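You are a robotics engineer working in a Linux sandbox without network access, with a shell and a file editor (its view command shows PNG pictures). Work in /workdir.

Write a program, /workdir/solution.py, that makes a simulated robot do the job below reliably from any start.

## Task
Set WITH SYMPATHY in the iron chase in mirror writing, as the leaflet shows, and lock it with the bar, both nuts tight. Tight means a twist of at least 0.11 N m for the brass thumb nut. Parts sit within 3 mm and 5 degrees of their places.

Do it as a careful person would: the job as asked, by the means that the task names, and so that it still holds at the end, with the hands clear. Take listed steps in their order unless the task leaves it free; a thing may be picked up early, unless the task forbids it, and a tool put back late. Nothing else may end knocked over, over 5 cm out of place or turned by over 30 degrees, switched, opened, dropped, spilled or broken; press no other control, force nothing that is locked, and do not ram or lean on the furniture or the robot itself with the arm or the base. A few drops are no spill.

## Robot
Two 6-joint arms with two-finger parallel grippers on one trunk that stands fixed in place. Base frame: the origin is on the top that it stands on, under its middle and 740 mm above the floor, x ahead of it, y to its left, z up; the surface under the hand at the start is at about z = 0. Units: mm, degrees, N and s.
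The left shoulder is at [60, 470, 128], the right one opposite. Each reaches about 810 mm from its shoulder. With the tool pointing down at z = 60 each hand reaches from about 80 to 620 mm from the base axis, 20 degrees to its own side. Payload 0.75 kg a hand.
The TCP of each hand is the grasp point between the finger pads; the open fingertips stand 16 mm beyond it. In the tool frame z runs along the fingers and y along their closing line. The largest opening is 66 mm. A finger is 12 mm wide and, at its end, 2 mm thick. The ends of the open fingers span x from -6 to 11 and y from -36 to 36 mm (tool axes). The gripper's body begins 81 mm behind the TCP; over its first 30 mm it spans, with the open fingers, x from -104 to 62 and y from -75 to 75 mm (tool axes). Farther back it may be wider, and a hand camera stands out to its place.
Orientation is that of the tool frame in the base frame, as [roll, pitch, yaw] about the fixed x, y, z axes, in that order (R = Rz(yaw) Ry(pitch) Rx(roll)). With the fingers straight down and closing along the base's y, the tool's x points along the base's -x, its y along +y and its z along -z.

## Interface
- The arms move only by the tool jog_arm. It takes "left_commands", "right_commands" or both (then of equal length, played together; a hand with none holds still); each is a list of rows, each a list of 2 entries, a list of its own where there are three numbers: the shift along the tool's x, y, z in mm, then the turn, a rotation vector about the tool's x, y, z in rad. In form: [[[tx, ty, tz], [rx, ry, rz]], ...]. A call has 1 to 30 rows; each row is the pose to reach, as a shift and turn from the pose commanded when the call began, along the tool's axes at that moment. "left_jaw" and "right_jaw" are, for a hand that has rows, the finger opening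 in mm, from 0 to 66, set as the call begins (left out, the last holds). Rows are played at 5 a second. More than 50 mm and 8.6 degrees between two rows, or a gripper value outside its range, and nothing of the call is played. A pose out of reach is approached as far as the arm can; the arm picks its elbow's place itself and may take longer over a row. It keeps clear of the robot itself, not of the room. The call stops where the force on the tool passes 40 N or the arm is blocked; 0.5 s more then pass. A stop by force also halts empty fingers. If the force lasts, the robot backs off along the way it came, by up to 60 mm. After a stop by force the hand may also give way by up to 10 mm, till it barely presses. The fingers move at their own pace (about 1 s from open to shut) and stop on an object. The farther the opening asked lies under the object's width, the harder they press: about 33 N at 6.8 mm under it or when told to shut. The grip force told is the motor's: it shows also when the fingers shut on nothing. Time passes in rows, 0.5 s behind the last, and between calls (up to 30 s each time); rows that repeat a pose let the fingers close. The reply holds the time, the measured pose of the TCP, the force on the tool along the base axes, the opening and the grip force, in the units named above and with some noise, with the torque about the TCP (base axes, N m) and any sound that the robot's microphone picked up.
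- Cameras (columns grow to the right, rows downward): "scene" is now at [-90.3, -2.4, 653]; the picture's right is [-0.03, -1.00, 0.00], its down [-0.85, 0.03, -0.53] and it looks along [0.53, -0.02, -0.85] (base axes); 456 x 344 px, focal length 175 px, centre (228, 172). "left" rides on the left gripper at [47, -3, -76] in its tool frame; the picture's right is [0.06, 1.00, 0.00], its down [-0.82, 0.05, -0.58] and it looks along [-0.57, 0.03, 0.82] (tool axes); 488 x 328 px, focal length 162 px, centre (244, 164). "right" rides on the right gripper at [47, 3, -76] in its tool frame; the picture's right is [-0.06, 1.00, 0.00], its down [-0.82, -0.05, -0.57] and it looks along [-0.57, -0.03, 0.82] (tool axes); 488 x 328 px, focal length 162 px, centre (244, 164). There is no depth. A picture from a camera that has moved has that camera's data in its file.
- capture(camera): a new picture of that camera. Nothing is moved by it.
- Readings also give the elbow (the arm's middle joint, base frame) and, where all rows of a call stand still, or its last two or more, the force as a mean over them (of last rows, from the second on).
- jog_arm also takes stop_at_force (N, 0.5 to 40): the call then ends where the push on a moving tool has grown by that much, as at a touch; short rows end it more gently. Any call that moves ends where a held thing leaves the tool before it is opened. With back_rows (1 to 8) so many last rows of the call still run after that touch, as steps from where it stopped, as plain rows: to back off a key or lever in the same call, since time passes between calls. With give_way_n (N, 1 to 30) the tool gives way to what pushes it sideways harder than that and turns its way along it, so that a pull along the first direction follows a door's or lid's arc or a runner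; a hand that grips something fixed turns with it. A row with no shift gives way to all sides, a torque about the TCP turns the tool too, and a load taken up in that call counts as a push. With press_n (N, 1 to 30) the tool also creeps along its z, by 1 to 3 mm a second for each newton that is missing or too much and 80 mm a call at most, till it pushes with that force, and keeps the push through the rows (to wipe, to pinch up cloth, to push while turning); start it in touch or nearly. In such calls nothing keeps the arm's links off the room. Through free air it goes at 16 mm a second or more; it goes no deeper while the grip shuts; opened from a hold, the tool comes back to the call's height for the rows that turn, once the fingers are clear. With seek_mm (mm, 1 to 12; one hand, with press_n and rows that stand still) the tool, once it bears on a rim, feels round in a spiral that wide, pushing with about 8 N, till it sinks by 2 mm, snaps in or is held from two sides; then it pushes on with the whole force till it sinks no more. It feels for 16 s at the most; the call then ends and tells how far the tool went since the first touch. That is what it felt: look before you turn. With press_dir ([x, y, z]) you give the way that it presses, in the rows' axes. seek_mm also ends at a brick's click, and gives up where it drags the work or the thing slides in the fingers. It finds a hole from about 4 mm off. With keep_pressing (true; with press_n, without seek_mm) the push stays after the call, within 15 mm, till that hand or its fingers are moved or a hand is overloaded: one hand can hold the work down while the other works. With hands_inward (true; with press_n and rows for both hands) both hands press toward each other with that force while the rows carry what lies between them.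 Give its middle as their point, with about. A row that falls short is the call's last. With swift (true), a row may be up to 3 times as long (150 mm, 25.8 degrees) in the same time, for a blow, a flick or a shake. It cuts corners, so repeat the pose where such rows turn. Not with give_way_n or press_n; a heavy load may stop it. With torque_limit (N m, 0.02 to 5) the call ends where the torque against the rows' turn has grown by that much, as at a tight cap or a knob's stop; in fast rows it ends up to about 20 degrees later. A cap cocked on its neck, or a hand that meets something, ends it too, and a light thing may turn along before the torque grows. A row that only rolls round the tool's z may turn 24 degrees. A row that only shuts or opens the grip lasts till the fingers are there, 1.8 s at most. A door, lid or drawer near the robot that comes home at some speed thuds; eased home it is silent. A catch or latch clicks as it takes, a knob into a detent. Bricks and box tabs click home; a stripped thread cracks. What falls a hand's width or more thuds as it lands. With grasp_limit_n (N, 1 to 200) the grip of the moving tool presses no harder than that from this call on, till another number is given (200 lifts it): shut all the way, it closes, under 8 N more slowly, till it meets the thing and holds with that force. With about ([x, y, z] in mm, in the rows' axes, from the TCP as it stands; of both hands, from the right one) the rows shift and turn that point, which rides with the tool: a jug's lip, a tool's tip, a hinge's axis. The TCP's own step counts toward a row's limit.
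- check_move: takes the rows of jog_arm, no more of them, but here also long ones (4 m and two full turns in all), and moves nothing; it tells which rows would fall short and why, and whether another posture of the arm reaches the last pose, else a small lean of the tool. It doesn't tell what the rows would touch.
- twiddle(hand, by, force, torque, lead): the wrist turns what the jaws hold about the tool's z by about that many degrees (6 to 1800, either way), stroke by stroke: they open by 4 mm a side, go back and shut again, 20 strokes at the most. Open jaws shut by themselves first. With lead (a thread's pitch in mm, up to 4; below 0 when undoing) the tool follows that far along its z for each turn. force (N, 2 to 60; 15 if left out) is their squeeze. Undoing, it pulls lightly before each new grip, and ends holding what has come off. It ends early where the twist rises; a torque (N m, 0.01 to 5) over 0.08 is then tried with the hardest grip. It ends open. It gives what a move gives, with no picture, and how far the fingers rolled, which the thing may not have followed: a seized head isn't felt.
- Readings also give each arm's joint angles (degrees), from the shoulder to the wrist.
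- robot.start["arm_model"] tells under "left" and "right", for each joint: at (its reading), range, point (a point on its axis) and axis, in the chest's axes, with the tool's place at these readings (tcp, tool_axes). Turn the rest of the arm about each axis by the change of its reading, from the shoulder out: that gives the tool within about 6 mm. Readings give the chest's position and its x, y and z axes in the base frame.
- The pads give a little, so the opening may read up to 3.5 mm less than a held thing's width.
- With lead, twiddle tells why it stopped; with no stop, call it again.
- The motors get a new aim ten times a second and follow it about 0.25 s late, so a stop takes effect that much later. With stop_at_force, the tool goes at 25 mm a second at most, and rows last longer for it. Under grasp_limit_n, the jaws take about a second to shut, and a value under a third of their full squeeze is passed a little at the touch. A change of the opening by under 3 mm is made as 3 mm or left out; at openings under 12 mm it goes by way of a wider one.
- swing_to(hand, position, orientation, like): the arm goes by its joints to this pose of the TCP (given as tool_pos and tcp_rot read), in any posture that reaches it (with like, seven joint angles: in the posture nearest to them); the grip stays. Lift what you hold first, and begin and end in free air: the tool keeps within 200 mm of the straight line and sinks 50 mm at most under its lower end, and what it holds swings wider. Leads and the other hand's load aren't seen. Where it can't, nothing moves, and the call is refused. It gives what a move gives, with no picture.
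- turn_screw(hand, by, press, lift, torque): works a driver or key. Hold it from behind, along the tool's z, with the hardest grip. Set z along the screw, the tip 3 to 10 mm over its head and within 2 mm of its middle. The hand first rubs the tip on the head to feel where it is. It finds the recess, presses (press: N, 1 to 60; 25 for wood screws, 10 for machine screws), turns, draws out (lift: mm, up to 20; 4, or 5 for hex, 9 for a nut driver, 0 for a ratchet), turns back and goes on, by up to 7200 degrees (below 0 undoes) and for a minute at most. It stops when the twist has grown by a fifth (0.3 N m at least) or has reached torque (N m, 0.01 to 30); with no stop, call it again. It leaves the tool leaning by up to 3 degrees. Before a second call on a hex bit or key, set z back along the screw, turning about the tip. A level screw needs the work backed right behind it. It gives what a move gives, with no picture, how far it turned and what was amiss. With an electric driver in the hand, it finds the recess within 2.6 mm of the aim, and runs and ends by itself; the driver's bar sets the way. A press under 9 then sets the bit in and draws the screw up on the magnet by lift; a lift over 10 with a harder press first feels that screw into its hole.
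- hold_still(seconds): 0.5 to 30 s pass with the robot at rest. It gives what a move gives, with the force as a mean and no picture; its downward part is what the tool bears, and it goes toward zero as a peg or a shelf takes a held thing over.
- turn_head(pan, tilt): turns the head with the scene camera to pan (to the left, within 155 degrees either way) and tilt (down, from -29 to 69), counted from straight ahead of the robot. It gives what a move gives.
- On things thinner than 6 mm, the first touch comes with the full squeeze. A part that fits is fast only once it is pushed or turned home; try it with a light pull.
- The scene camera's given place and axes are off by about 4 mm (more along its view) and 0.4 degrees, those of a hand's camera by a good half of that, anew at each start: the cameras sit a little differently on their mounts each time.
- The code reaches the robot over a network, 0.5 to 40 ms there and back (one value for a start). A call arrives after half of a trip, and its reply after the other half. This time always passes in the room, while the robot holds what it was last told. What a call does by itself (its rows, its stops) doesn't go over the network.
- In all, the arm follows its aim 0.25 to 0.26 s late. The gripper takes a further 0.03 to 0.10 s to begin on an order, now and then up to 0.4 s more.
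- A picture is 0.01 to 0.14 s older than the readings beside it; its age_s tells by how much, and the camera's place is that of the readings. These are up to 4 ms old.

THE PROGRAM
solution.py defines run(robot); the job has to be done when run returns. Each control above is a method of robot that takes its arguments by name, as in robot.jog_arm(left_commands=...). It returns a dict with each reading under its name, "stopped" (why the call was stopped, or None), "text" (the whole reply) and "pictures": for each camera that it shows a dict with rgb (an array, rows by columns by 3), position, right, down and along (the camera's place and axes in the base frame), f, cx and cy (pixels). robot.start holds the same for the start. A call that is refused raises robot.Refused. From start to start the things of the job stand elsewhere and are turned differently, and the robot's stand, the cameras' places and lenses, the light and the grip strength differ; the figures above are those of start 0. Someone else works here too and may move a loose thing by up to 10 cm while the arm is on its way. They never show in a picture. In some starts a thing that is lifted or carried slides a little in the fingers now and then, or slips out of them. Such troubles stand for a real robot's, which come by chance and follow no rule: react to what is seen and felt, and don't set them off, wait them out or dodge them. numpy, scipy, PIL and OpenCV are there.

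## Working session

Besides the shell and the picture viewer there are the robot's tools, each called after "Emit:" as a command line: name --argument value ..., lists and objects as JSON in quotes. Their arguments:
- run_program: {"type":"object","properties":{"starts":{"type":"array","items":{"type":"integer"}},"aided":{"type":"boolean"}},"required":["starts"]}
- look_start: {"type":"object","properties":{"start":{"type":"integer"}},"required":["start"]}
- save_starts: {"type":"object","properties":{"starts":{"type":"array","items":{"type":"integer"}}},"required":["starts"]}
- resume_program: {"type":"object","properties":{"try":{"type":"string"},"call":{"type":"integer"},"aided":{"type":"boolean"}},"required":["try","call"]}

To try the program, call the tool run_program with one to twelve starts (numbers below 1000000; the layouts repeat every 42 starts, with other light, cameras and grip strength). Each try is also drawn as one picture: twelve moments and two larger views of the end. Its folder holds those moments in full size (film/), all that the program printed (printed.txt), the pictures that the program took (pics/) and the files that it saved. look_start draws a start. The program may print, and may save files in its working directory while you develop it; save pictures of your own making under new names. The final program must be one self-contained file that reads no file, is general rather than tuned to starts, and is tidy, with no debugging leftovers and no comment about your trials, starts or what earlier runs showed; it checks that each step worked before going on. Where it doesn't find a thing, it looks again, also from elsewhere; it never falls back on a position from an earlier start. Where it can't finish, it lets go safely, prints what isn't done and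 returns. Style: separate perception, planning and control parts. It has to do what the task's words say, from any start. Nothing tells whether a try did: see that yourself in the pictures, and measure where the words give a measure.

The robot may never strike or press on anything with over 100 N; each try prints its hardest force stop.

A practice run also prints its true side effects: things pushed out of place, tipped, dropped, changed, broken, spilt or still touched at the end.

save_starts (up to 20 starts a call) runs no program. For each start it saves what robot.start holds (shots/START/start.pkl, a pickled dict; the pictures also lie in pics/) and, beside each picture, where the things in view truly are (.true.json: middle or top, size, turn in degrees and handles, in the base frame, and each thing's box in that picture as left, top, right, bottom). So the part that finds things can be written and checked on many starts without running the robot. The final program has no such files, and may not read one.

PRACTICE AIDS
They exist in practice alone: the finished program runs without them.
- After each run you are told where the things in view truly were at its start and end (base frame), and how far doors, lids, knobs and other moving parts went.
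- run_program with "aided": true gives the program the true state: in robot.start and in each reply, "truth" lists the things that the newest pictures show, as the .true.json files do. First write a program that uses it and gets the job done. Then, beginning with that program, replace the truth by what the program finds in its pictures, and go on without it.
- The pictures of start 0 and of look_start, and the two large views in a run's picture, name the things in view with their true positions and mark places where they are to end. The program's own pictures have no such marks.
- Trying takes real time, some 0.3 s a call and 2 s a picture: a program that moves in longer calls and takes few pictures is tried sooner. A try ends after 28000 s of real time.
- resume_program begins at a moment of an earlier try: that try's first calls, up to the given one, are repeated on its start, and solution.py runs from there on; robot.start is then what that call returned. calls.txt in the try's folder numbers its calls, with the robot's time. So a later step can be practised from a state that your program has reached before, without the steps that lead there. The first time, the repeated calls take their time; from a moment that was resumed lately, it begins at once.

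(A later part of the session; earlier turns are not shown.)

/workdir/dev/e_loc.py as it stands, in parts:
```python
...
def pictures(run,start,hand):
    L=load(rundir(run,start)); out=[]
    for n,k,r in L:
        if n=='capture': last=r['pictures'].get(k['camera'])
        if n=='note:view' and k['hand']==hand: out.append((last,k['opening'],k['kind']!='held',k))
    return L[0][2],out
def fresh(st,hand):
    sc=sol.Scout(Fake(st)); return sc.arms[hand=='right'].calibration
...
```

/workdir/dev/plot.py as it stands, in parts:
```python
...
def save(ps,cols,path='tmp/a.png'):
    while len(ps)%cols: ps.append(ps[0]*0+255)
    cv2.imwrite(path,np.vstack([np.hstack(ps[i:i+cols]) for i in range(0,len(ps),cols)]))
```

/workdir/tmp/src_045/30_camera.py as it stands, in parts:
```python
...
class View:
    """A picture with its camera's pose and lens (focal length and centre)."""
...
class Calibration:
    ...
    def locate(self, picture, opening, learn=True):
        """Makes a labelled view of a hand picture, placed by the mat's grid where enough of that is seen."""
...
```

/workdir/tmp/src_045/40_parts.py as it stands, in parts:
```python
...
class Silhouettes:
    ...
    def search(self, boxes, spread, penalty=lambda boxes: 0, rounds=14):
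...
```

```bash
cd /workdir && cat src/40_parts.py
```

```text
# ======================================================================================================
# Perception: the parts
# ======================================================================================================

RANDOM = np.random.default_rng(0)
FLAT = (3, 3, 1e-3, 1e-5, 1e-5, 0.15)
CUBE_TURNS = Rotation.create_group('O').as_matrix().round()


def ray_hits(eye, rays, solids, margin=0.0):
    """How far along each of the rays it enters each of the solids; infinite where it misses."""
    frames, halves = np.array([frame for frame, _ in solids]), np.array([half - margin for _, half in solids])[:, None]
    start = (eye - frames[:, None, :3, 3]) @ frames[:, :3, :3]
    pace = 1 / (rays @ frames[:, :3, :3] + 1e-9)
    first, second = (-halves - start) * pace, (halves - start) * pace
    enter, leave = np.minimum(first, second).max(-1), np.maximum(first, second).min(-1)
    return np.where((enter < leave) & (leave > 0), enter, np.inf)


def screened(eye, points, solids):
    """Which of the points lie behind one of the solids, seen from the eye."""
    if not len(solids) or not len(points):
        return np.zeros(len(points), bool)
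    return (ray_hits(eye, points - eye, solids, 0.6) < 1).any(0)


def scenery(view, parts):
    """The colour class and the tone that each pixel would have if there were only these upright parts."""
    depths, colours = np.full(view.labels.shape, np.inf), np.zeros_like(view.labels)
    tones = np.zeros(view.labels.shape, np.float32)
    for part in parts:
        pixels = np.argwhere(view.outline(part).T)
        depth = ray_hits(view.frame[:3, 3], view.rays(pixels + 0.5) @ view.frame[:3, :3].T, part.solids()).min(0)
        front = depth < depths[pixels[:, 1], pixels[:, 0]]
        at = pixels[front, 1], pixels[front, 0]
        depths[at], colours[at], tones[at] = depth[front], part.shape.colour, part.shape.tone
        if part.shape.name in BLOCKS:
            face = apply(inverse(part.frame), view.on_level(pixels[front] + 0.5, part.centre[2] + BLOCK_HEIGHT / 2 - 1))
            tones[at] *= 1 - part.shape.ink[np.int32(np.clip(face[:, :2] + (24, 16), 0, (47, 31))) @ (32, 1)]
    return colours, tones


def foreground(view, parts, shape):
    """A copy of a view without these parts: they count as hidden where they look like the shape, else as mat."""
    colours, tones = view.scenery = view.scenery or scenery(view, parts)
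    known = (view.labels == shape.colour) & ndimage.maximum_filter(colours == shape.colour, 5)
    known &= view.tones > ndimage.minimum_filter(tones, 3) - 0.35
    known &= view.tones < ndimage.maximum_filter(tones, 3) + 0.35
    result = copy.copy(view)
    result.labels = np.where(known, np.where(np.abs(view.tones - shape.tone) < 0.4, HIDDEN, MAT), view.labels)
    return result


def views_of(views, points, count):
    """The views that show most of these points, and show them largest."""
    merit = [(view.labels_at(points) != HIDDEN).mean() / np.linalg.norm(points.mean(0) - view.frame[:3, 3]) ** 2
             for view in views]
    return [views[index] for index in np.argsort(merit)[::-1][:count] if merit[index] > 1 / 600 ** 2]


def visible_edges(view, edges, frame, solids):
    toward = unit(apply(inverse(frame), view.frame[:3, 3]) - edges[:, :3])
    facing = np.minimum((edges[:, 6:9] * toward).sum(1), (edges[:, 9:12] * toward).sum(1))
    edges = edges[facing > edges[:, 18]]
    points = apply(frame, edges[:, :3])
    return edges[(view.labels_at(points) != HIDDEN) & ~screened(view.frame[:3, 3], points, solids)]


def find_edges(view, edges, frame, reach):
    """Searches across each edge's image. Returns the normals, the offsets found, their clarity and weight."""
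    points = apply(frame, edges[:, :3])
    pixels = view.project(points)
    along = 10 * (view.project(points + 0.1 * edges[:, 3:6] @ frame[:3, :3].T) - pixels)
    outward = view.project(points + 0.1 * edges[:, 12:15] @ frame[:3, :3].T) - pixels
    tangent = unit(along)
    normal = tangent[:, ::-1] * (1, -1)
    normal *= np.where((normal * outward).sum(1, keepdims=True) < 0, -1, 1)
    offsets = np.arange(-reach - 1.5, reach + 1.6, 0.5)
    profile = 0
    for aside in (-0.8, 0, 0.8):
        at = ((pixels + aside * tangent - 0.5)[:, None] + normal[:, None] * offsets[:, None]).astype(np.float32)
        profile = profile + cv2.remap(view.rgb, at, None, cv2.INTER_CUBIC, borderMode=cv2.BORDER_REPLICATE) / 3
    step = (profile[:, :-4] - profile[:, 4:]) * view.balance
    size = np.linalg.norm(step, axis=-1)
    clarity = size / np.sqrt(profile[:, 2:-2].mean(-1) + 20)
    peak = (size[:, 1:-1] >= size[:, :-2]) & (size[:, 1:-1] > size[:, 2:])
    tinted = (step[:, 1:-1] * edges[:, None, 15:18]).sum(-1) >= -0.03 * size[:, 1:-1]
    merit = np.sqrt(clarity[:, 1:-1]) * peak * tinted / (1 + (offsets[3:-3] / reach) ** 2)
    each, best = np.arange(len(edges)), merit.argmax(1) + 1
    before, top, after = (size[each, best + k] for k in (-1, 0, 1))
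    found = offsets[best + 2] + 0.25 * np.clip((after - before) / np.maximum(2 * top - before - after, 1e-6), -1, 1)
    clarity = np.clip(clarity[each, best] / 1.2, 0, 1) ** 2 * (merit.max(1) > 0)
    return normal, (pixels * normal).sum(1) + found, clarity, np.minimum(np.linalg.norm(along, axis=1) / 3, 1)


def fit_edges(part, views, solids, reaches, spread=(5, 5, 5, 0.2, 0.2, 0.2), axes=np.eye(3)):
    """Moves a part till its edges lie on those in the views; spread tells how far, along and about the axes."""
    start, axes = part.frame, np.kron(np.eye(2), axes)
    prior = axes @ np.diag(np.array(spread, float) ** -2) @ axes.T
    own = part.solids() if len(part.shape.boxes) > 1 else []
    shown = [(view, visible_edges(view, part.shape.edges, start, solids + own)) for view in views]
    shown = [(view, edges) for view, edges in shown if len(edges)]
    part.match = part.gain = part.support = 0.0
    if not shown:
        return part
    local = np.vstack([edges[:, :3] for _, edges in shown])
    cameras = np.concatenate([np.tile(view.frame, (len(edges), 1, 1)) for view, edges in shown])
    lenses = np.vstack([np.tile(view.lens, (len(edges), 1)) for view, edges in shown])
    for reach in reaches:
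        normal, target, clarity, weight = map(np.concatenate, zip(*[
            find_edges(view, edges, part.frame, reach) for view, edges in shown]))
        plane = np.c_[normal * lenses[:, :1], (normal * lenses[:, 1:]).sum(1) - target]
        plane = np.einsum('nij,nj->ni', cameras[:, :3, :3], plane)
        for width in (reach / 2, reach / 3, reach / 4):
            points = apply(part.frame, local)
            sight = points - cameras[:, :3, 3]
            slope = plane / (sight * cameras[:, :3, 2]).sum(1, keepdims=True)
            error, slope = (slope * sight).sum(1), np.c_[slope, np.cross(points - part.centre, slope)]
            trust = weight * clarity / (1 + (error / width) ** 2) ** 2
            information = slope.T @ (slope * trust[:, None])
            pull = prior @ difference(start, part.frame) - slope.T @ (trust * error)
            part.frame = nudged(part.frame, np.linalg.solve(information + prior, pull))
    matched = weight * clarity / (1 + (error / 0.7) ** 4)
    part.support, part.information = weight.sum(), information
    part.match, part.gain = matched.sum() / (part.support + 3), matched.sum() - 0.4 * part.support
    return part


def box_rotations(boxes):
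    tilts = Rotation.from_rotvec(np.c_[boxes[:, 4:6], np.zeros(len(boxes))])
    return (tilts * Rotation.from_rotvec(boxes[:, 3:4] * UP)).as_matrix()


class Silhouettes:
    """Rates boxes (x, y, foot, yaw, two tilts, half size) by the area of one colour that their images cover."""

    SIGNS = lattice(*[(-1, 1)] * 3)
    # Each face's corners, in the order in which they run round it as seen from outside.
    FACES = np.array([[0, 1, 3, 2], [0, 4, 5, 1], [0, 2, 6, 4], [4, 6, 7, 5], [2, 3, 7, 6], [1, 5, 7, 3]])
    EDGES = np.array([pair for pair in itertools.combinations(range(8), 2) if pair[0] ^ pair[1] in (1, 2, 4)])

    def __init__(self, views, worth, place, known=()):
        self.views, self.sums = views, []
        for view in views:
            area, taken = np.float32(worth)[view.labels], np.any([view.outline(part) for part in known], 0)
            sums = np.cumsum(cv2.GaussianBlur(np.where(taken, np.minimum(area, 0), area), (0, 0), 1), axis=1)
            sums -= sums[:, int(np.clip(view.project(place)[0], 0, sums.shape[1] - 1)), None]
            sight = place - view.frame[:3, 3]
            pixel_worth = 150 * (sight @ view.frame[:3, 2]) ** 3 / (sight @ sight) / view.lens[0] ** 2
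            self.sums.append(sums * np.float32(pixel_worth))
        rounds = [set(zip(face, np.roll(face, -1))) for face in self.FACES]
        self.sense = np.array([[((b, a) in sides) - ((a, b) in sides) for a, b in self.EDGES] for sides in rounds])

    def rate(self, boxes):
        rotations, halves = box_rotations(boxes), boxes[:, 6:]
        centres = boxes[:, :3] + (np.abs(rotations[:, 2]) * halves).sum(1, keepdims=True) * UP
        corners = centres[:, None] + (self.SIGNS * halves[:, None]) @ rotations.transpose(0, 2, 1)
        count = 6 if halves.max() < 30 else 16
        places, total = ((np.arange(count) + 0.5) / count)[:, None], 0
        for view, sums in zip(self.views, self.sums):
            eye = np.einsum('nj,nji->ni', view.frame[:3, 3] - centres, rotations)
            outline = np.c_[eye < -halves, eye > halves] @ self.sense
            pixels = view.project(corners)
            start, run = pixels[:, self.EDGES[:, 0]], pixels[:, self.EDGES[:, 1]] - pixels[:, self.EDGES[:, 0]]
            at = np.clip(start[:, :, None] + run[:, :, None] * places - (1, 0.5), -9, 999).reshape(len(boxes), -1, 2)
            values = cv2.remap(sums, np.float32(at), None, cv2.INTER_LINEAR, borderMode=cv2.BORDER_REPLICATE)
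            area = (values.reshape(len(boxes), 12, count).mean(2) * run[..., 1] * outline).sum(1)
            total = total + area * (((corners - view.frame[:3, 3]) @ view.frame[:3, 2]).min(1) > 20)
        return total / len(self.views)

    def search(self, boxes, spread, penalty=lambda boxes: 0, rounds=14):
        for index in range(rounds + 1):
            best = boxes[np.argsort(penalty(boxes) - self.rate(boxes))[:10]]
            steps = RANDOM.normal(size=(110, 9)) * (RANDOM.random((110, 9)) < 0.6) * spread * 0.84 ** index
            boxes = np.vstack([best, best[RANDOM.integers(len(best), size=110)] + steps])
        box = best[:1]
        rotation, half = box_rotations(box)[0], box[0, 6:]
        return pose(rotation, box[0, :3] + np.abs(rotation[2]) @ half * UP), half


def block_misfit(boxes):
    """How far the sizes of boxes are from that of any block."""
    halves = boxes[:, 6:][:, list(itertools.permutations(range(3)))]
    return 4 * ((halves - np.clip(halves, (5.8, 14.9, 10.5), (22.2, 14.9, 11))) ** 2).sum(2).min(1)


def ink_on_face(views, frame, solids):
    """How much of each square millimetre of a block's glyph face looks inked, and how well it is seen."""
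    points = apply(frame, lattice(np.arange(48) - 23.5, np.arange(32) - 15.5, [BLOCK_HEIGHT / 2 - 1]))
    ink, weight = np.zeros((2, len(points)))
    for view in views:
        sight = view.frame[:3, 3] - apply(frame, UP * BLOCK_HEIGHT / 2)
        facing = unit(sight) @ frame[:3, 2]
        if facing > 0.25:
            seen = np.nonzero(view.labels_at(points) == WOOD)[0]
            seen = seen[~screened(view.frame[:3, 3], points[seen], solids)]
            sharpness = (facing * 150 / np.linalg.norm(sight)) ** 2
            ink[seen] += sharpness * (1 - view.labels_at(points[seen], view.tones))
            weight[seen] += sharpness
    return ink / (weight + 1e-9), weight / (weight + 0.3)


def legibility(part, views, solids):
    """How much of a block's glyph is seen where it should be: near 1 for all, 0 or less for none."""
    (ink, weight), glyph = ink_on_face(views, part.frame, solids), part.shape.ink
    return weight @ (glyph * (2 * ink - glyph)) / (glyph @ glyph)


def read_block(views, frame, half, solids, count=4):
    """The likeliest blocks to fill a box, by its size and the glyph seen on one of its faces."""
    ranked = []
    for rotation in CUBE_TURNS:
        size, turned = np.abs(rotation.T @ half), frame @ pose(rotation)
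        misfits = {shape: 3 * ((size - shape.half + 0.8 * UP) ** 2).sum() for shape in BLOCKS.values()}
        if min(misfits.values()) < 45:
            turned = turned @ shift(z=0.8)
            ink, weight = ink_on_face(views, turned, solids)
            ranked += [(misfit - weight @ (shape.ink * (2 * ink - shape.ink)) + 0.01 * lean(turned), shape, turned)
                       for shape, misfit in misfits.items()]
    return [Part(shape, turned) for _, shape, turned in sorted(ranked, key=lambda entry: entry[0])[:count]]


def occupancy(views, points, colour):
    """How surely each point lies in something of a colour, by the views that look down on it."""
    votes, seen = np.zeros((2, len(points)))
    for view in views:
        sight = view.frame[:3, 3] - points
        steep = np.nonzero(sight[:, 2] > 0.5 * np.linalg.norm(sight, axis=1))[0]
        labels = view.labels_at(points[steep])
        seen[steep] += labels != HIDDEN
        votes[steep] += labels == colour
    return np.maximum(2 * votes - seen, 0) / np.maximum(seen, 2)


def covered(places, part, margin):
    """Which of the places on the table lie under a part, or within a margin of it."""
    return (np.abs(apply(inverse(part.frame), places + part.centre[2] * UP)) < part.shape.half + margin).all(1)


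def footprint_fits(cells, half, pitch):
    """For each cell, how well a part's footprint there fits the occupied cells, and at which yaw."""
    reach = int(np.hypot(*half[:2]) / pitch) + 3
    offsets = lattice(*[np.arange(-reach, reach + 1) * pitch] * 2)
    yaws = np.arange(0, np.pi, 4 * DEG) if half.max() > 30 else [0]
    fits = []
    for yaw in yaws:
        beyond = (np.abs(offsets @ rz(yaw)[:2, :2]) - half[:2]).max(1).reshape(2 * reach + 1, -1)
        inside, around = beyond <= 0, (beyond > 4) & (beyond < 12)
        kernel = inside / inside.sum() - (0.7 if half.max() > 30 else 0.3) * around / around.sum()
        fits.append(cv2.filter2D(cells, -1, np.float32(kernel), borderType=cv2.BORDER_CONSTANT))
    return np.max(fits, 0), np.array(yaws)[np.argmax(fits, 0)]


class Bench:
    """The parts as last seen."""

    PITCH = 4.0
    WORTH = {WOOD: (0, -1, -1, -1, 1, -0.3), BRASS: (0, -0.6, -1, -1, -0.2, 1), STEEL: (0, -1, 0, 1, 0, 0)}

    def __init__(self):
        self.parts, self.leaflet = [], None

    def of(self, shape):
        return [part for part in self.parts if part.shape is shape]

    @property
    def chase(self):
        return self.of(CHASE)[0]

    @property
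    def forme(self):
        """The chase and what is set in it."""
        return [part for part in self.parts if part.set or part.shape is CHASE]

    @property
    def loose(self):
        return [part for part in self.parts if not part.set and part.shape is not CHASE]

    def solids(self, centre, radius, but=None):
        near = [part for part in self.parts if part is not but
                and np.linalg.norm(part.centre - centre) < radius + np.linalg.norm(part.shape.half)]
        return [MAT_SOLID] + [solid for part in near for solid in part.solids()]

    def around(self, part, but=None):
        return self.solids(part.centre, np.linalg.norm(part.shape.half) + 25, but or part)

    def level(self, places, chase=True):
        """The height of the table, the mat or the chase's floor at these places."""
        height = MAT_TOP * (np.abs(places[..., :2]) < MAT_HALF + 1).all(-1)
        for part in self.of(CHASE) * chase:
            inside = (np.abs((places[..., :2] - part.centre[:2]) @ part.frame[:2, :2]) < CHASE_HALF[:2]).all(-1)
            height = np.where(inside, part.centre[2] + CHASE_FLOOR, height)
        return height

    def supports(self, place, radius):
        """The heights of the faces round a place on which a part may lie."""
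        eye, rays = np.r_[place[:2], 2000], lattice(*[np.linspace(-radius, radius, 7)] * 2, [-2000])
        hits = ray_hits(eye, rays, [MAT_SOLID] + [solid for part in self.forme for solid in part.solids()])
        return np.unique(np.round(2000 * np.maximum(1 - hits.min(0), 0)))

    def foregrounds(self, views, shape):
        return [foreground(view, self.forme, shape) for view in views] if self.forme else views

    def _laid_flat(self, shape, frame):
        """The part lying on the face that is nearly down in this pose; None if there is no such face."""
        axis = np.abs(frame[2, :3]).argmax()
        upright = frame[:3, axis] * np.sign(frame[2, axis])
        gap = self.level(frame[:3, 3], shape is not CHASE) + shape.half[axis] - frame[2, 3]
        if np.delete(np.abs(frame[2, :3]) * shape.half, axis).max() > 2.6 + shape.half.max() / 35 or abs(gap) > 5:
            return None
        return Part(shape, nudged(frame, np.r_[gap * UP, np.cross(upright, UP)]))

    def fit(self, part, views, reaches=(4, 2.5, 1.5), but=None):
        """Fits a part to the views: lying flat if it seems to, else freely."""
        solids, start = self.around(part, but), part.frame
        fit_edges(part, views, solids, reaches, (3, 3, 1.5, 0.04, 0.04, 0.2) if part.flat else (4, 4, 4, 0.2, 0.2, 0.2))
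        part.frame, part.flat, part.views = settled(part.shape, part.frame), False, views
        sunk = part.corners[:, 2].min() < self.level(part.corners, part.shape is not CHASE).min() - 2
        enough = (0.6 if sunk else 0.75 if part.shape is STRIP else 0.85) * part.match
        for frame, near in ((part.frame, (2, 1.5)), (start, reaches)):
            flat = None if part.flat else self._laid_flat(part.shape, frame)
            if flat and fit_edges(flat, views, solids, near, FLAT).match > enough:
                part.frame, part.match, part.gain, part.flat = flat.frame, flat.match, flat.gain, True
        part.sure = part.match > 0.55 and (part.sure or part.shape.name not in BLOCKS)
        return part

    def refit(self, part, views):
        """Fits a part that may have slid a little: from its pose, and from places round that if need be."""
        starts = [part.frame] + [shift(*spot) @ part.frame for radius in (2.5, 5.5) for spot in circle(radius, 6)]
        tries = [self.fit(part.guess(), views, (5, 3, 2, 1.5), part)]
        if tries[0].match < 0.65 or not tries[0].flat:
            tries += [self.fit(Part(part.shape, start), views, but=part) for start in starts]
        best = max(tries, key=lambda found: found.gain + 0.15 * abs(found.gain) * found.flat)
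        part.frame, part.flat, part.views, part.match, part.gain = best.frame, best.flat, views, best.match, best.gain
        part.sure = best.sure or part.sure and best.match > 0.55
        return part

    def prop_up(self, strip, views):
        """Takes a strip in the chase to have one end on a side wall, if that fits the views better than lying flat."""
        local, solids = inverse(self.chase.frame) @ strip.frame, self.around(strip)
        level = pose(rz(heading(local)), (local[0, 3], 0, CHASE_FLOOR + STRIP_HALF[2]))
        rise, fits = (CHASE_HALF[2] - CHASE_FLOOR) / 2, []
        for y, x in lattice((0, -3, 3, -7, 7), (0, -2, 2)):
            start = nudged(level, np.array([x, y, rise * (y != 0), np.sign(y) * rise / CHASE_SIDE, 0, 0]))
            fits.append(fit_edges(Part(STRIP, self.chase.frame @ start), views, solids, (3, 2, 1.5), FLAT))
        best = max(fits, key=lambda found: found.gain)
        say('    prop', f'{max(f.gain for f in fits[:3]):.0f} {max(f.gain for f in fits[3:]):.0f}')  #dev
        if fits.index(best) > 2:
            strip.frame, strip.flat = best.frame, False

    def track(self, part, view):
        """Fits a part to a new view, starting from where it was. Returns how far off that was, None if it's gone."""
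        spread = FLAT if part.flat else (2.5, 2.5, 1.2, 0.05, 0.05, 0.1)
        found = fit_edges(part.guess(), [view], self.around(part), (4, 2.5, 1.5), spread)
        self.last = found  #dev
        if found.match < np.clip(0.6 * part.match, 0.38, 0.5):
            return None
        moved = np.linalg.norm(found.corners - part.corners, axis=1).max()
        part.frame, part.views = found.frame, part.views[-7:] * int(moved < 2.5) + [view]
        return moved

    def read_again(self, part):
        """Reads a block anew from its views. True if it is the same block, lying the same way."""
        found = self.best_block(part.views, part.frame, part.shape.half, part)
        if found is None:
            return True
        same = found.shape is part.shape and any(
            np.linalg.norm(difference(found.frame @ turned, part.frame)[3:]) < 0.5 for turned in symmetries(part.shape))
        say('    read', same, desc(found))  #dev
        if not same and found.gain > fit_edges(part.guess(), part.views, self.around(part), (1.5,)).gain:
            self.parts[self.parts.index(part)] = found
            return False
        part.sure = found.sure and same
        return True

    def move(self, part, frame):
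        """Gives a part a new pose; the chase takes along what is set in it."""
        for other in self.parts if part.shape is CHASE else ():
            if other.set:
                other.frame = frame @ inverse(part.frame) @ other.frame
        part.frame = frame

    def best_block(self, views, frame, half, but=None):
        solids = self.solids(frame[:3, 3], 50, but)
        choices = [self.fit(choice, views, but=but) for choice in read_block(views, frame, half, solids)]
        if not choices:
            return None
        block = max(choices, key=lambda part: part.gain)
        block.sure = block.match > 0.55 and legibility(block, views, solids) > 0.5
        return block

    def find_block(self, views, place):
        """Finds a block near a place: first lying level, then leaning anyhow."""
        silhouettes = Silhouettes(self.foregrounds(views, BLOCKS['W']), self.WORTH[WOOD], place, [
            part for part in self.loose if part.shape.colour == WOOD and part.sure
            and np.linalg.norm(part.centre - place) < 35 + part.shape.half.max()])
        boxes = RANDOM.uniform(-1, 1, (400, 9)) * (7, 7, 0, 0.8, 0, 0, 7, 7, 4)
        boxes += np.r_[place[:2], 0, 0, 0, 0, 13, 13, 12]
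        supports, spread = self.supports(place, 10), np.array([3, 3, 0, 0.2, 0, 0, 2, 2, 2])
        boxes[:, 2] = RANDOM.choice(supports, 400)
        found = [self.best_block(views, *silhouettes.search(boxes, spread, block_misfit))]
        for _ in range(2):
            if found[-1] is None or found[-1].match < 0.6:
                boxes[:, 2] = RANDOM.uniform(supports[0] - 3, supports[-1] + 3, 400)
                boxes[:, 3:6] = RANDOM.uniform(-1, 1, (400, 3)) * (np.pi, 0.6, 0.6)
                spread[2:6] = 3, 0.25, 0.25, 0.25
                found.append(self.best_block(views, *silhouettes.search(boxes, spread, block_misfit, 20)))
        return max(filter(None, found), key=lambda part: part.gain, default=None)

    def find_other(self, shape, views, place, yaw):
        """Finds a part that isn't a block, in the same way. Of a nut, the outline of its head is looked for."""
        silhouettes = Silhouettes(self.foregrounds(views, shape), self.WORTH[shape.colour], place)
        half, lift = ((10, 10, 5.5), 9) if shape is NUT else (shape.half, 0)
        boxes = np.array([np.r_[place[:2], foot + lift, yaw, 0, 0, half] for foot in self.supports(place, max(half))])
        leaning = {CHASE: [], NUT: [rz(a) @ ry(b) for a, b in lattice(range(0, 360, 30), (45, 90, 135)) * DEG]}.get(
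            shape, [ry(angle * DEG) for angle in range(0, 180, 30)])
        level = [np.eye(3), {CHASE: rz(np.pi), NUT: rx(np.pi)}.get(shape, ry(np.pi / 2))]
        found = []
        for stances, spread in ((level, (3, 3, lift / 3, 0.03, 0, 0)), (level + leaning, (4, 4, 5, 0.05, 0.08, 0.08))):
            if not found or leaning and max(part.match for part in found) < 0.72:
                frame, _ = silhouettes.search(boxes, np.r_[spread, 0, 0, 0])
                found += [self.fit(Part(shape, frame @ pose(stance) @ shift(z=-lift / 2)), views) for stance in stances]
        say('     stances', *[f'{part.gain:.0f}' for part in found])  #dev
        return max(found, key=lambda part: part.gain)

    def has_room(self, part):
        """Whether a part can be there: it neither floats nor lies in another."""
        if any((np.abs(apply(inverse(other.frame), part.centre)) < other.shape.half + 3).all() for other in self.loose):
            return False
        skin = np.vstack([box_points(centre - half, centre + half, 5, 0) for centre, half in part.shape.boxes])
        cores = [(frame, half - 3.5) for other in self.forme for frame, half in other.solids()]
        return clearance(part.frame, skin, self.around(part)) < 7 and clearance(shift(z=9) @ part.frame, skin, [
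            (shift(z=9) @ frame, half) for frame, half in cores]) > 0

    def lacks(self, shape):
        """Whether a part of a shape is still to be found; None stands for any block."""
        if shape:
            return len(self.of(shape)) < NEEDED[shape]
        return any(sum(part.sure or part.set for part in self.of(block)) < NEEDED[block] for block in BLOCKS.values())

    def _occupied(self, views, places, shape):
        """How surely something like a shape, and not yet known, stands at each of the places."""
        views, ground = self.foregrounds(views, shape), places + self.level(places, False)[:, None] * UP
        cells = np.max([occupancy(views, ground + height * UP, shape.colour) for height in (5, 12, 19)], 0)
        for chase in self.of(CHASE):
            over = covered(places, chase, 10)
            for height in (26, 33, 40):
                cells[over] = np.maximum(cells[over], occupancy(views, ground[over] + height * UP, shape.colour))
        cells[(np.abs(apply(inverse(self.leaflet[0]), places + 12 * UP)) < self.leaflet[1]).all(1)] = 0
        for part in self.loose:
            cells[covered(places, part, 5)] = 0
        return np.float32(cells)

    def discover(self, views, low, high):
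        """Adds the parts that the views show between two corners and that aren't known yet."""
        axes = [np.arange(a, b, self.PITCH) for a, b in zip(low, high)]
        places = lattice(*axes, [0.0])
        for shape in filter(self.lacks, (CHASE, BAR, NUT, STRIP, None)):
            cells = self._occupied(views, places, shape or BLOCKS['W']).reshape(len(axes[0]), -1)
            fits, yaws = map(np.ravel, footprint_fits(cells, shape.half if shape else np.ones(3) * 8, self.PITCH))
            for _ in range(6 if shape else 30):
                index = fits.argmax()
                if fits[index] < 0.35 or not self.lacks(shape):
                    break
                place = places[index] + (self.level(places[index], False) + 12) * UP
                outline = apply(pose(rz(yaws[index]), place), (shape or NUT).corners)
                chosen = views_of(views, np.vstack([outline, place]), 7)
                part = chosen and (self.find_other(shape, chosen, place, yaws[index]) if shape
                                   else self.find_block(chosen, place))
                say('   seed', shape and shape.name, place, f'{fits[index]:.2f}', part and desc(part), part and self.has_room(part))  #dev
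                fits[np.linalg.norm(places - places[index], axis=1) < (30 if shape else 12)] = 0
                enough = 0.45 if part and self.forme and within(part, self.chase) else 0.35
                if part and part.match > enough and self.has_room(part):
                    self.parts.append(part)
                    fits[covered(places, part, 7)] = 0
```

```bash
cd /workdir && sed -n 400,760p src/80_job.py
```

```text
        arm.reach(self._tool(arm, target, entry, 6, 32, DIP), 12)
        for side in (1, -1):
            for x, z in ((entry, 18.5), (-back, 17), (-back, 12)):
                self._bring(arm, target, x, side * 6, z, side * DIP)
            reached = NEVER
            for y in (-0.3, -2.6, -4.9, -7):
                before = reached
                reached = side * self._bring(arm, target, -back, side * y, 12, side * DIP, limit=NEVER)[1]
                if before - reached < 1.2:
                    break
            if self._bring(arm, target, -back, side * (reached + 0.4), 3, limit=NEVER)[2] < 8:
                return self.let_go(arm)
        raise Trouble('the strip does not go down')

    def push_strip(self, part, index):
        """Pushes a strip that lies in the chase up to the type, which packs the row."""
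        choice = self.planner.push(SLOTS[index])
        if choice is None:
            raise Trouble('the strip is out of reach')
        arm, tool = choice[0], inverse(self.bench.chase.frame) @ choice[1]
        self.scout.travel(arm, backed_off(self.bench.chase.frame @ shift(-15) @ tool), PUSH_OPENING)
        earlier = part.views[-1:]
        self.check_rest(arm, part, part.frame)
        if self.offset(part, index)[0] < -3.5:
            self.bench.prop_up(part, earlier + part.views)
        if part not in self.bench.parts or not self.is_placed(part, index):
            raise Trouble('the strip does not lie flat in the chase')
        chase, behind = self.bench.chase.frame, self.offset(part, index)[0] - 7
        arm.reach(chase @ shift(behind, 0, 16) @ tool)
        for ahead in (behind, 5.5, -5):
            arm.creep(chase @ shift(ahead) @ tool)
            rep(arm, '    push', chase @ tool)  #dev
        self.scout.back_off(arm)
        self.check_rest(arm, part, chase @ SLOTS[index].frame)
        if part in self.bench.parts and self.is_packed(part, index):
            self.mark_set(part, index)

    def _peck(self, arm, target, aside, above, holes):
        """Lowers the load onto the studs' tops, harder if it seems to give. True if they have gone into its holes."""
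        feet = np.array([(0, y, -arm.load.shape.half[2]) for y in holes])
        for push in (5, 8):
            arm.creep(self._tool(arm, target, *aside, above - push), 2)
            rep(arm, '    peck', self._tool(arm, target, *aside, above))  #dev
            self._aim(arm)
            depth = STUD_TOP - apply(inverse(self.bench.chase.frame) @ arm.load.frame, feet)[:, 2].max()
            say('    holes', (apply(inverse(self.bench.chase.frame) @ arm.load.frame, feet) - (STUD_X, 0, STUD_TOP)).ravel())  #dev
            if not 1.6 < depth < 3:
                break
        return depth > 2.6

    def thread_on(self, arm, target, holes):
        """Brings the load's holes over the studs and lowers it a little, again and again till they are in."""
        above = STUD_TOP - target[2, 3] + arm.load.shape.half[2]
        self.scout.travel(arm, self._tool(arm, target, 0, 0, above + 22))
        self._aim(arm)
        for attempt in range(14):
            aside = rz(2.4 * attempt)[:2, 0] * 0.6 * max(attempt - 1, 0) ** 0.5
            arm.reach(self._tool(arm, target, *aside, above + 4), 6)
            self._aim(arm)
            arm.settle(self._tool(arm, target, *aside, above + 3), 0.45, 1.5)
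            rep(arm, '    over', self._tool(arm, target, *aside, above + 3))  #dev
            if self._peck(arm, target, aside, above, holes):
                return
        raise Trouble(f'the {arm.load.shape.name} would not go on')

    def set_bar(self, arm, target):
        """Threads the bar on the studs, dips one end in, touches the wall with it and lowers the other."""
        self.thread_on(arm, target, (-STUD_Y, STUD_Y))
        for side in (1, -1, 1, -1):
            for x, y, z in ((0, 2, 18), (0, 2, 12.5), (-0.5, -3.3, 12.5)):
                self._bring(arm, target, x, side * y, z, side * DIP, limit=NEVER)
            if self._bring(arm, target, -0.5, side * -2.2, 6, limit=NEVER)[2] < 10:
                return self.let_go(arm)
        raise Trouble('the bar does not go down')

    def set_nut(self, arm, index, target):
        self.thread_on(arm, target, (0,))
        nut, arm.load = arm.load, None
        nut.set, self.started[index] = True, [nut, 0.0]
        self.turn_nut(arm, index)

    def resume_nut(self, nut, index):
        """Takes hold again of a nut that was left on its stud."""
        nut.set, self.started[index] = True, self.started.get(index, [nut, 0.0])
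        choice = self.planner.easiest([self._hold_nut(index, yaw) for yaw in np.arange(0, 360, 30) * DEG])
        if choice is None:
            raise Trouble('the nut is out of reach')
        arm, tool = choice[0], inverse(nut.frame) @ choice[1]
        self.scout.travel(arm, backed_off(nut.frame @ tool), NUT_OPENING + 5)
        height = self._nut_height(arm, index)
        self.started[index][1] = max(self.started[index][1], (THREAD - height + 1.5) * 2 * np.pi)
        self.enclose(arm, nut.frame @ tool)
        self._grip_nut(arm)
        self.turn_nut(arm, index)

    def _nut_height(self, arm, index):
        """How far a started nut is seen to be above the bar. One that isn't on its stud is looked for."""
        view, nut = arm.look(), self.started[index][0]
        self.scout.check_chase(view)
        seen = fit_edges(nut.guess(), [view], self.bench.around(nut), (5, 3, 2, 1.5), (0.3, 0.3, 4, 1e-4, 1e-4, 1e-4))
        say('    nut', seen.match, self.offset(seen, index) * DD)  #dev
        if seen.match < 0.45:
            del self.started[index]
            self.scout.lose(nut, nut.centre)
            raise Trouble('the nut is not on its stud')
        return self.offset(seen, index)[2]

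    def _grip_nut(self, arm):
        arm.set_jaw(0)
        if arm.opening < 23:
            arm.set_jaw(NUT_OPENING)
            raise Trouble('the grip on the nut failed')

    def _hold_nut(self, index, yaw):
        """The tool's pose on a started nut, which has sunk by the thread's pitch of 1 mm for each turn."""
        nut, turned = self.started[index]
        nut.frame = self.bench.chase.frame @ shift(z=max(THREAD - turned / (2 * np.pi), 0)) @ SLOTS[index].frame
        return nut.frame @ pose(rz(yaw)) @ NUT_HOLD

    def _swivel(self, arm, index, angle, **options):
        """Takes the hand clockwise round a nut's axis. Returns the last pose aimed at."""
        start = heading(inverse(self._hold_nut(index, 0) @ inverse(NUT_HOLD)) @ arm.tool() @ inverse(NUT_HOLD))
        yaws = np.linspace(start, start - angle, 2 + int(abs(angle) / (15 * DEG)))
        tools = [self._hold_nut(index, yaw) for yaw in yaws[1:]]
        arm.follow([arm.solve(tool) for tool in tools], 70, free=False, **options)
        return tools[-1]

    def _stroke(self, arm, index, end):
        """Turns a gripped nut till the wrist's roll is at an end, by small steps near the bar. True if it is tight."""
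        twists = [0.0]
        while arm.joints[5] < end - 3 * DEG:
            start, free_run = arm.joints[5], THREAD * 2 * np.pi - self.started[index][1]
            angle = min(end - start, max(free_run, (4 if twists[-1] > 0.05 else 10) * DEG))
            self._swivel(arm, index, angle, **({'torque_limit': 0.15} if angle > 20 * DEG else {}))
            self.started[index][1] += arm.joints[5] - start
            twists.append(arm.twist())
            rep(arm, f'      turn {self.started[index][1] / DEG:.0f} tw {twists[-1]:.2f} {arm.reply[arm.name + "_torque"][2]}', arm.tool())  #dev
            if twists[-1] > 0.24 or max(twists[:-3], default=0) > max(0.13, max(twists[-3:]) - 0.01):
                return True
        return False

    def turn_nut(self, arm, index):
        """Screws down the nut between the fingers, stroke by stroke."""
        low, high = arm.roll_range()
        say('    range', low / DEG, high / DEG, arm.joints / DEG)  #dev
        try:
            while not self._stroke(arm, index, high):
                if self.started[index][1] > 10 * 2 * np.pi:
                    raise Trouble('the nut does not get tight')
                arm.set_jaw(NUT_OPENING)
                goal = self._swivel(arm, index, low - arm.joints[5])
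                rep(arm, '    back', goal)  #dev
                arm.settle(goal, 1.2, 1.5, 3)
                self._grip_nut(arm)
                rep(arm, '    shut', goal)  #dev
        finally:
            arm.set_jaw(NUT_OPENING)
        self.scout.back_off(arm)
        if self._nut_height(arm, index) < 4:
            self.mark_set(self.started[index][0], index)

    def strangers(self, index):
        """The loose parts that lie in or on the chase, save one that is in the place to be filled next."""
        return [part for part in self.bench.loose if within(part, self.bench.chase)
                and not (part.shape is SLOTS[index].shape and self.is_placed(part, index))]

    def fill(self, index):
        """Does the next step toward having a slot filled. What doesn't belong in the chase is taken out first."""
        slot, strangers = SLOTS[index], self.strangers(index)
        if index in self.started:
            return self.resume_nut(self.started[index][0], index)
        loose = [part for part in self.bench.loose if part.shape is slot.shape]
        for part in loose:
            if self.is_placed(part, index):
                return {STRIP: self.push_strip, NUT: self.resume_nut}.get(slot.shape, self.mark_set)(part, index)
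        others = [part for part in strangers if part not in loose or self.in_doubt]
        clearing = next(filter(None, map(self.planner.relay, others)), None)
        parts = [part for part in loose if part in strangers] or [part for part in loose if part.sure] or loose
        if clearing or set(others) - set(loose):
            self.carry(clearing, index, others[0])
        elif parts:
            goals = [self.bench.chase.frame @ slot.frame @ turned for turned in symmetries(slot.shape)]
            self.carry(self.planner.next_move(parts, goals), index, parts[0])
        else:
            self.look_for(slot.shape, index)

    def carry(self, move, index, wanted=None):
        """Makes a move. Without one, the part that is wanted may not lie as it is thought to."""
        if move is None:
            if wanted:
                self.scout.study(wanted)
            raise Trouble('no way was found to grip a part')
        part, arm, entry = move.part, move.pick.arm, move.part.frame @ move.pick.grasp.entry
        say(f'move {index} {desc(part)} {arm.name} cost {move.cost:.1f} open {move.pick.opening} tilt {lean(entry @ pose(ry(np.pi))) / DEG:.0f} roll {move.pick.grasp.roll / DEG:.0f}', 'direct' if move.rest is None else move.target[:3, 3])  #dev
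        target = inverse(self.bench.chase.frame) @ move.target
        try:
            self.take(move)
            if move.rest is not None:
                return self.lay_down(arm, move.target, move.rest)
            if part.shape is NUT:
                return self.set_nut(arm, index, target)
            if part.shape is BAR:
                self.set_bar(arm, target)
            elif part.shape is STRIP:
                self.set_strip(arm, index, target)
            else:
                self.set_block(arm, index, target)
            place = self.bench.chase.frame @ target
            self.check_rest(arm, part, shift(*(part.centre - place[:3, 3])[:2]) @ place)
            self.in_doubt |= not self.is_placed(part, index)
        except Trouble:
            say('trouble', sys.exc_info()[1])  #dev
            self.planner.failures.append((arm, entry))
            if arm.load:
                self.in_doubt |= move.rest is None
                self.put_back(arm)
            raise

    def put_back(self, arm):
        """After trouble, lays what a hand still holds on the mat, or looks for what it has lost."""
        part = arm.load
        for _ in range(3):
            with contextlib.suppress(Trouble):
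                arm.set_jaw(0)
                if arm.opening < 5:
                    break
                self.scout.back_off(arm)
                move = self.planner.unload(arm)
                if move:
                    self.lay_down(arm, move.target, move.rest)
            if not arm.load:
                return
        place = arm.tool()[:3, 3]
        self.empty_hand(arm)
        self.scout.lose(part, place)

    def empty_hand(self, arm):
        """Lowers what a hand may hold straight down, lets go of it and backs off."""
        if arm.load and arm.opening > 5:
            bottom = apply(arm.tool() @ arm.held, arm.load.shape.corners)[:, 2].min()
            with contextlib.suppress(Trouble):
                arm.creep(shift(z=self.bench.level(arm.tool()[:3, 3]) - bottom) @ arm.tool())
        if arm.load:
            arm.load = None
            arm.set_jaw(arm.opening + 10)
        self.scout.back_off(arm)

    def look_for(self, shape, index):
        """Looks closer at the parts that may have been misread, turns them up, or else looks everywhere."""
        doubtful = [part for part in self.bench.loose if part.shape.colour == shape.colour == WOOD
                    and (not part.sure or len(self.bench.of(part.shape)) > NEEDED[part.shape])]
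        doubtful.sort(key=lambda part: (part.studies, abs(part.shape.half[0] - shape.half[0])))
        face_down = [part for part in doubtful if not part.sure and part.studies < 6 and part.match > 0.55
                     and lean(part.frame) > 45 * DEG and np.abs(part.shape.half - shape.half).max() < 2.5]
        if doubtful and doubtful[0].studies < 2:
            self.scout.study(doubtful[0])
        elif face_down:
            face_down[0].studies += 1
            self.carry(self.planner.relay(face_down[0]), index)
        else:
            self.scout.survey(*self.scout.WIDE)

    def is_home(self, index, views):
        """Whether the views show a set part in its place. A strip or the bar is held there by what follows it."""
        part = self.filled[index]
        if part.shape in (STRIP, BAR) and self.filled[index + 1]:
            return True
        seen, views = part.guess(), views_of(views, part.corners, 4)
        self.bench.parts[self.bench.parts.index(part)] = seen
        self.bench.refit(seen, views)
        legible = legibility(seen, views, self.bench.around(seen)) if part.shape.name in BLOCKS else 1
        self.bench.parts[self.bench.parts.index(seen)] = part
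        say('    home', index, desc(seen), f'l{legible:.2f}', *self.strays(seen, index))  #dev
        lies_right = self.is_packed if part.shape is STRIP else self.is_placed
        home = seen.match > 0.42 and legible > 0.3 and lies_right(seen, index)
        part.frame = seen.frame if home else part.frame
        return home

    def faults(self):
        """Looks the chase over, twice if need be. Returns the filled slots whose parts aren't right."""
        views, faults = [], [index for index, part in enumerate(self.filled) if part]
        for _ in range(2):
            views = self.scout.view_chase(views)
            faults = [index for index in faults if not self.is_home(index, views)]
            if not faults:
                break
        return faults

    def mend(self):
        """While no nut is on, takes a part that isn't right, and all that was set after it, for loose again."""
        self.in_doubt, faults = False, self.faults()
        say('mend', faults)  #dev
        if faults and not self.started:
            undone = list(filter(None, self.filled[faults[0]:]))
            self.filled[faults[0]:] = [None] * (len(SLOTS) - faults[0])
            for part in undone:
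                part.set = False
            self.scout.study(undone[0])

    def work(self):
        """Fills the slots in their order; the chase is looked over before it is locked and when things go wrong."""
        steps = collections.Counter()
        for k in range(START[0]): self.filled[k] = False  #dev
        while None in self.filled:
            index = self.filled.index(None)
            self.scout.arms[0].robot.note('state', state=snap(self))  #dev
            if index >= STOP[0]: return  #dev
            steps[index] += 1
            if steps[index] > 24:
                raise Trouble(f'the {SLOTS[index].shape.name} could not be set')
            try:
                if self.in_doubt and not self.strangers(index) or steps[index] % 8 == 0:
                    self.mend()
                else:
                    self.fill(index)
            except Trouble:
                say('TROUBLE', sys.exc_info()[1])  #dev
                self.empty_hands()

    def empty_hands(self):
        for arm in self.scout.arms:
            with contextlib.suppress(Trouble):
                self.empty_hand(arm)

    def stand_clear(self):
        """Lets go of everything and parks the arms."""
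        self.empty_hands()
        for arm in self.scout.arms:
            with contextlib.suppress(Trouble):
                self.scout.park(arm)


def run(robot):
    robot = Logged(robot)  #dev
    try:
        setter = Setter(Scout(robot))
    except Trouble as trouble:
        print(f'Nothing is set: {trouble}.')
        return
    try:
        setter.scout.take_stock()
        setter.work()
        undone = setter.faults()
    except Exception as error:
        say(traceback.format_exc())  #dev
        print(f'Stopped: {error}.')
        undone = [index for index, part in enumerate(setter.filled) if not part]
    setter.stand_clear()
    print('Not in place: ' + ', '.join(SLOTS[index].shape.name for index in undone) if undone else 'Set and locked.')
```

```bash
cd /workdir && cat > dev/e_cell.py <<'E'
# e_cell.py run start hand : shows the cell evidence of the first sightings
import sys; sys.path.insert(0,'/workdir/dev')
from e_loc import *
st,P=pictures(*sys.argv[1:4]); c=fresh(st,sys.argv[3])
ims=[]
for p,o,learn,k in P[:12]:
    before=c.cell_misfits.copy()
    v=c.locate(p,o,learn)
    d=(c.cell_misfits-before).reshape(5,5)
    i=np.unravel_index(c.cell_misfits.argmin(),(5,5))
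    print(v.frame[:3,3].round(0),'cell',c.cell,'x:',d[:,i[1]].astype(int),'y:',d[i[0]].astype(int))
    w=sol.View(p['rgb'],v.frame,v.lens); im=p['rgb'].copy(); im[w.green]=(0.5*im[w.green]+(0,127,0)); im[w.pale]=(0.5*im[w.pale]+(127,0,127))
    ims.append(np.hstack([p['rgb'],im]))
print(c.cell_misfits.reshape(5,5).astype(int), c.values[12:15])
from PIL import Image
Image.fromarray(np.vstack(ims[:4])).resize((732,984)).save('/workdir/tmp/o.png')
E
python3 dev/e_cell.py 047 3034 left; cat dev/crop.py
```

```text
[-54. 303. 217.] cell [ 0. 20.] x: [1991 1888 1781 1933 2116] y: [1969 1886 1804 1781 1784]
[ 14. 424. 220.] cell [ 0. 20.] x: [1762 1657 1567 1718 1920] y: [2048 1818 1590 1567 1571]
[-119.  352.  201.] cell [ 0. 20.] x: [2433 2414 2415 2657 2732] y: [2697 2558 2425 2415 2435]
[ 51. 221. 212.] cell [ 0. 20.] x: [2072 1901 1752 1935 2163] y: [1845 1807 1768 1752 1748]
[-71. 430. 205.] cell [ 0. 20.] x: [1111 1043 1003 1115 1216] y: [1532 1260 1028 1003 1027]
[-146.  312.  206.] cell [ 0. 20.] x: [1342 1203 1063 1172 1394] y: [1307 1179 1074 1063 1075]
[-147.  191.  207.] cell [ 0. 20.] x: [1465 1276 1082 1508 2043] y: [1195 1140 1093 1082 1087]
[-200.   87.  202.] cell [ 0. 20.] x: [1234 1092  972 1148 1553] y: [972 972 972 972 972]
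[-15.  69. 207.] cell [ 0. 20.] x: [2546 2425 2235 2444 2731] y: [2350 2308 2259 2235 2231]
[135. 378. 207.] cell [ 0. 20.] x: [2088 1903 1704 1699 1707] y: [2351 2037 1722 1704 1720]
[135. 432. 206.] cell [ 0. 20.] x: [1494 1358 1214 1224 1232] y: [1735 1476 1232 1214 1204]
[163. 144. 208.] cell [ 0. 20.] x: [0 0 0 0 0] y: [0 0 0 0 0]
[[22960 21385 19878 19573 19536]
 [21465 19871 18398 18175 18204]
 [20027 18447 16967 16794 16880]
 [21876 20316 18826 18568 18541]
 [24118 22610 21162 20840 20688]] [ 0.65 31.3  -0.31]
# crop.py run start t0 t1 [size] : central crops of pictures between two clock times, several runs separated by '/'
import sys; sys.path.insert(0,'/workdir/dev')
from replay import *
ims=[]
for a in ' '.join(sys.argv[1:]).split('/'):
    a=a.split()
    V=[v for v in views(rundir(a[0],a[1])) if float(a[2])<=v.clock<=float(a[3])]
    print([(v.clock,v.kind,v.call) for v in V])
    for v in V:
        im=pic(v,s=3); ims.append(im[3*70:3*250,3*124:3*364])
montage(ims[:6],2 if len(ims)<5 else 3,'/workdir/tmp/o.png')
```

View /workdir/tmp/o.png

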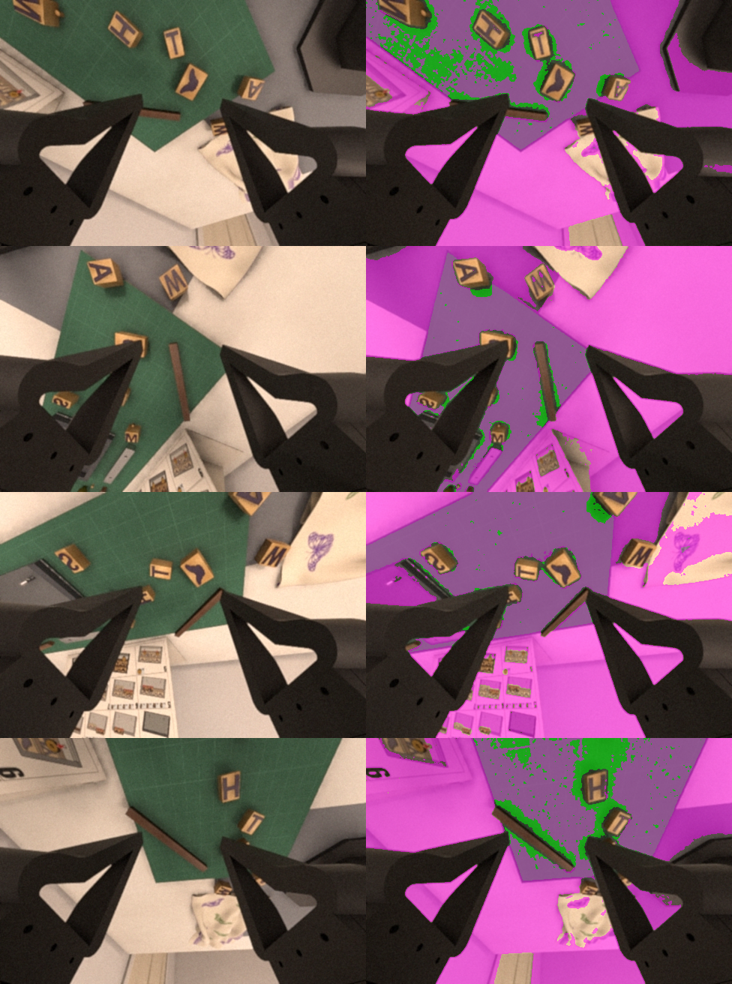

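```bash
cd /workdir && cat > dev/e_cast.py <<'E'
import glob, numpy as np, cv2, sys, re
from PIL import Image
rows=[]; seen=set()
for d in sorted(glob.glob('/workdir/runs/*_start*'))[::-1]+sorted(glob.glob('/workdir/shots/*')):
    s=re.search(r'(\d+)$',d).group(1)
    if s in seen: continue
    ok=False
    for cam in ('left','right','scene'):
        fs=sorted(glob.glob(f'{d}/pics/*_{cam}.png'))[:4]
        px=[]
        for f in fs:
            a=cv2.GaussianBlur(np.array(Image.open(f).convert('RGB'),np.float32),(0,0),1)+4
            r,g,b=np.moveaxis(a,-1,0); m=(g>1.12*r)&(g>1.0*b)&(g>25)
            if m.sum()>4000: px.append(a[m][::7])
        if px:
            p=np.vstack(px); gr=p[:,1]/p[:,0]; gb=p[:,1]/p[:,2]
            rows.append((s,cam,np.median(gr),np.percentile(gr,10),np.median(gb),np.median(p[:,1]))); ok=True
    if ok: seen.add(s)
print(len(seen),len(rows))
A=np.array([r[2:] for r in rows])
print(np.percentile(A,[0,1,5,25,50,75,95,99,100],axis=0).round(2))
for r in sorted(rows,key=lambda r:r[2])[:12]: print(r[:2],np.round(r[2:],2))
print()
for r in sorted(rows,key=lambda r:r[4])[:5]: print(r[:2],np.round(r[2:],2))
E
python3 dev/e_cast.py; python3 dev/crop.py 047 3031 293 310
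```

```text
265 795
[[  1.32   1.14   1.1   45.21]
 [  1.37   1.22   1.13  62.91]
 [  1.42   1.24   1.17  68.4 ]
 [  1.47   1.28   1.22  77.33]
 [  1.5    1.38   1.25  84.64]
 [  1.54   1.42   1.28  93.04]
 [  1.6    1.47   1.33 105.  ]
 [  1.65   1.51   1.37 114.53]
 [  1.7    1.56   1.39 121.18]]
('224', 'right') [ 1.32  1.26  1.37 88.3 ]
('3034', 'left') [ 1.34  1.27  1.34 95.51]
('22', 'left') [ 1.35  1.28  1.34 74.51]
('2031', 'scene') [ 1.36  1.22  1.32 79.45]
('3015', 'scene') [ 1.37  1.22  1.37 82.43]
('3023', 'left') [ 1.37  1.3   1.37 82.68]
('136', 'scene') [  1.37   1.23   1.26 101.33]
('2072', 'scene') [ 1.37  1.24  1.28 91.49]
('193', 'scene') [ 1.37  1.22  1.31 88.87]
('2003', 'left') [ 1.38  1.32  1.33 89.97]
('3005', 'left') [ 1.38  1.31  1.3  73.45]
('51', 'left') [ 1.38  1.3   1.37 88.11]

('2044', 'left') [ 1.65  1.5   1.1  86.85]
('2044', 'right') [ 1.67  1.53  1.1  64.14]
('2032', 'scene') [ 1.63  1.35  1.11 73.24]
('2007', 'right') [ 1.42  1.32  1.11 89.65]
('2012', 'scene') [ 1.67  1.33  1.12 93.61]
[(298.8, 'rest', 433), (301.4, 'rest', 437), (304.3, 'rest', 440), (305.7, 'rest', 442), (309.8, 'pick', 447)]
```

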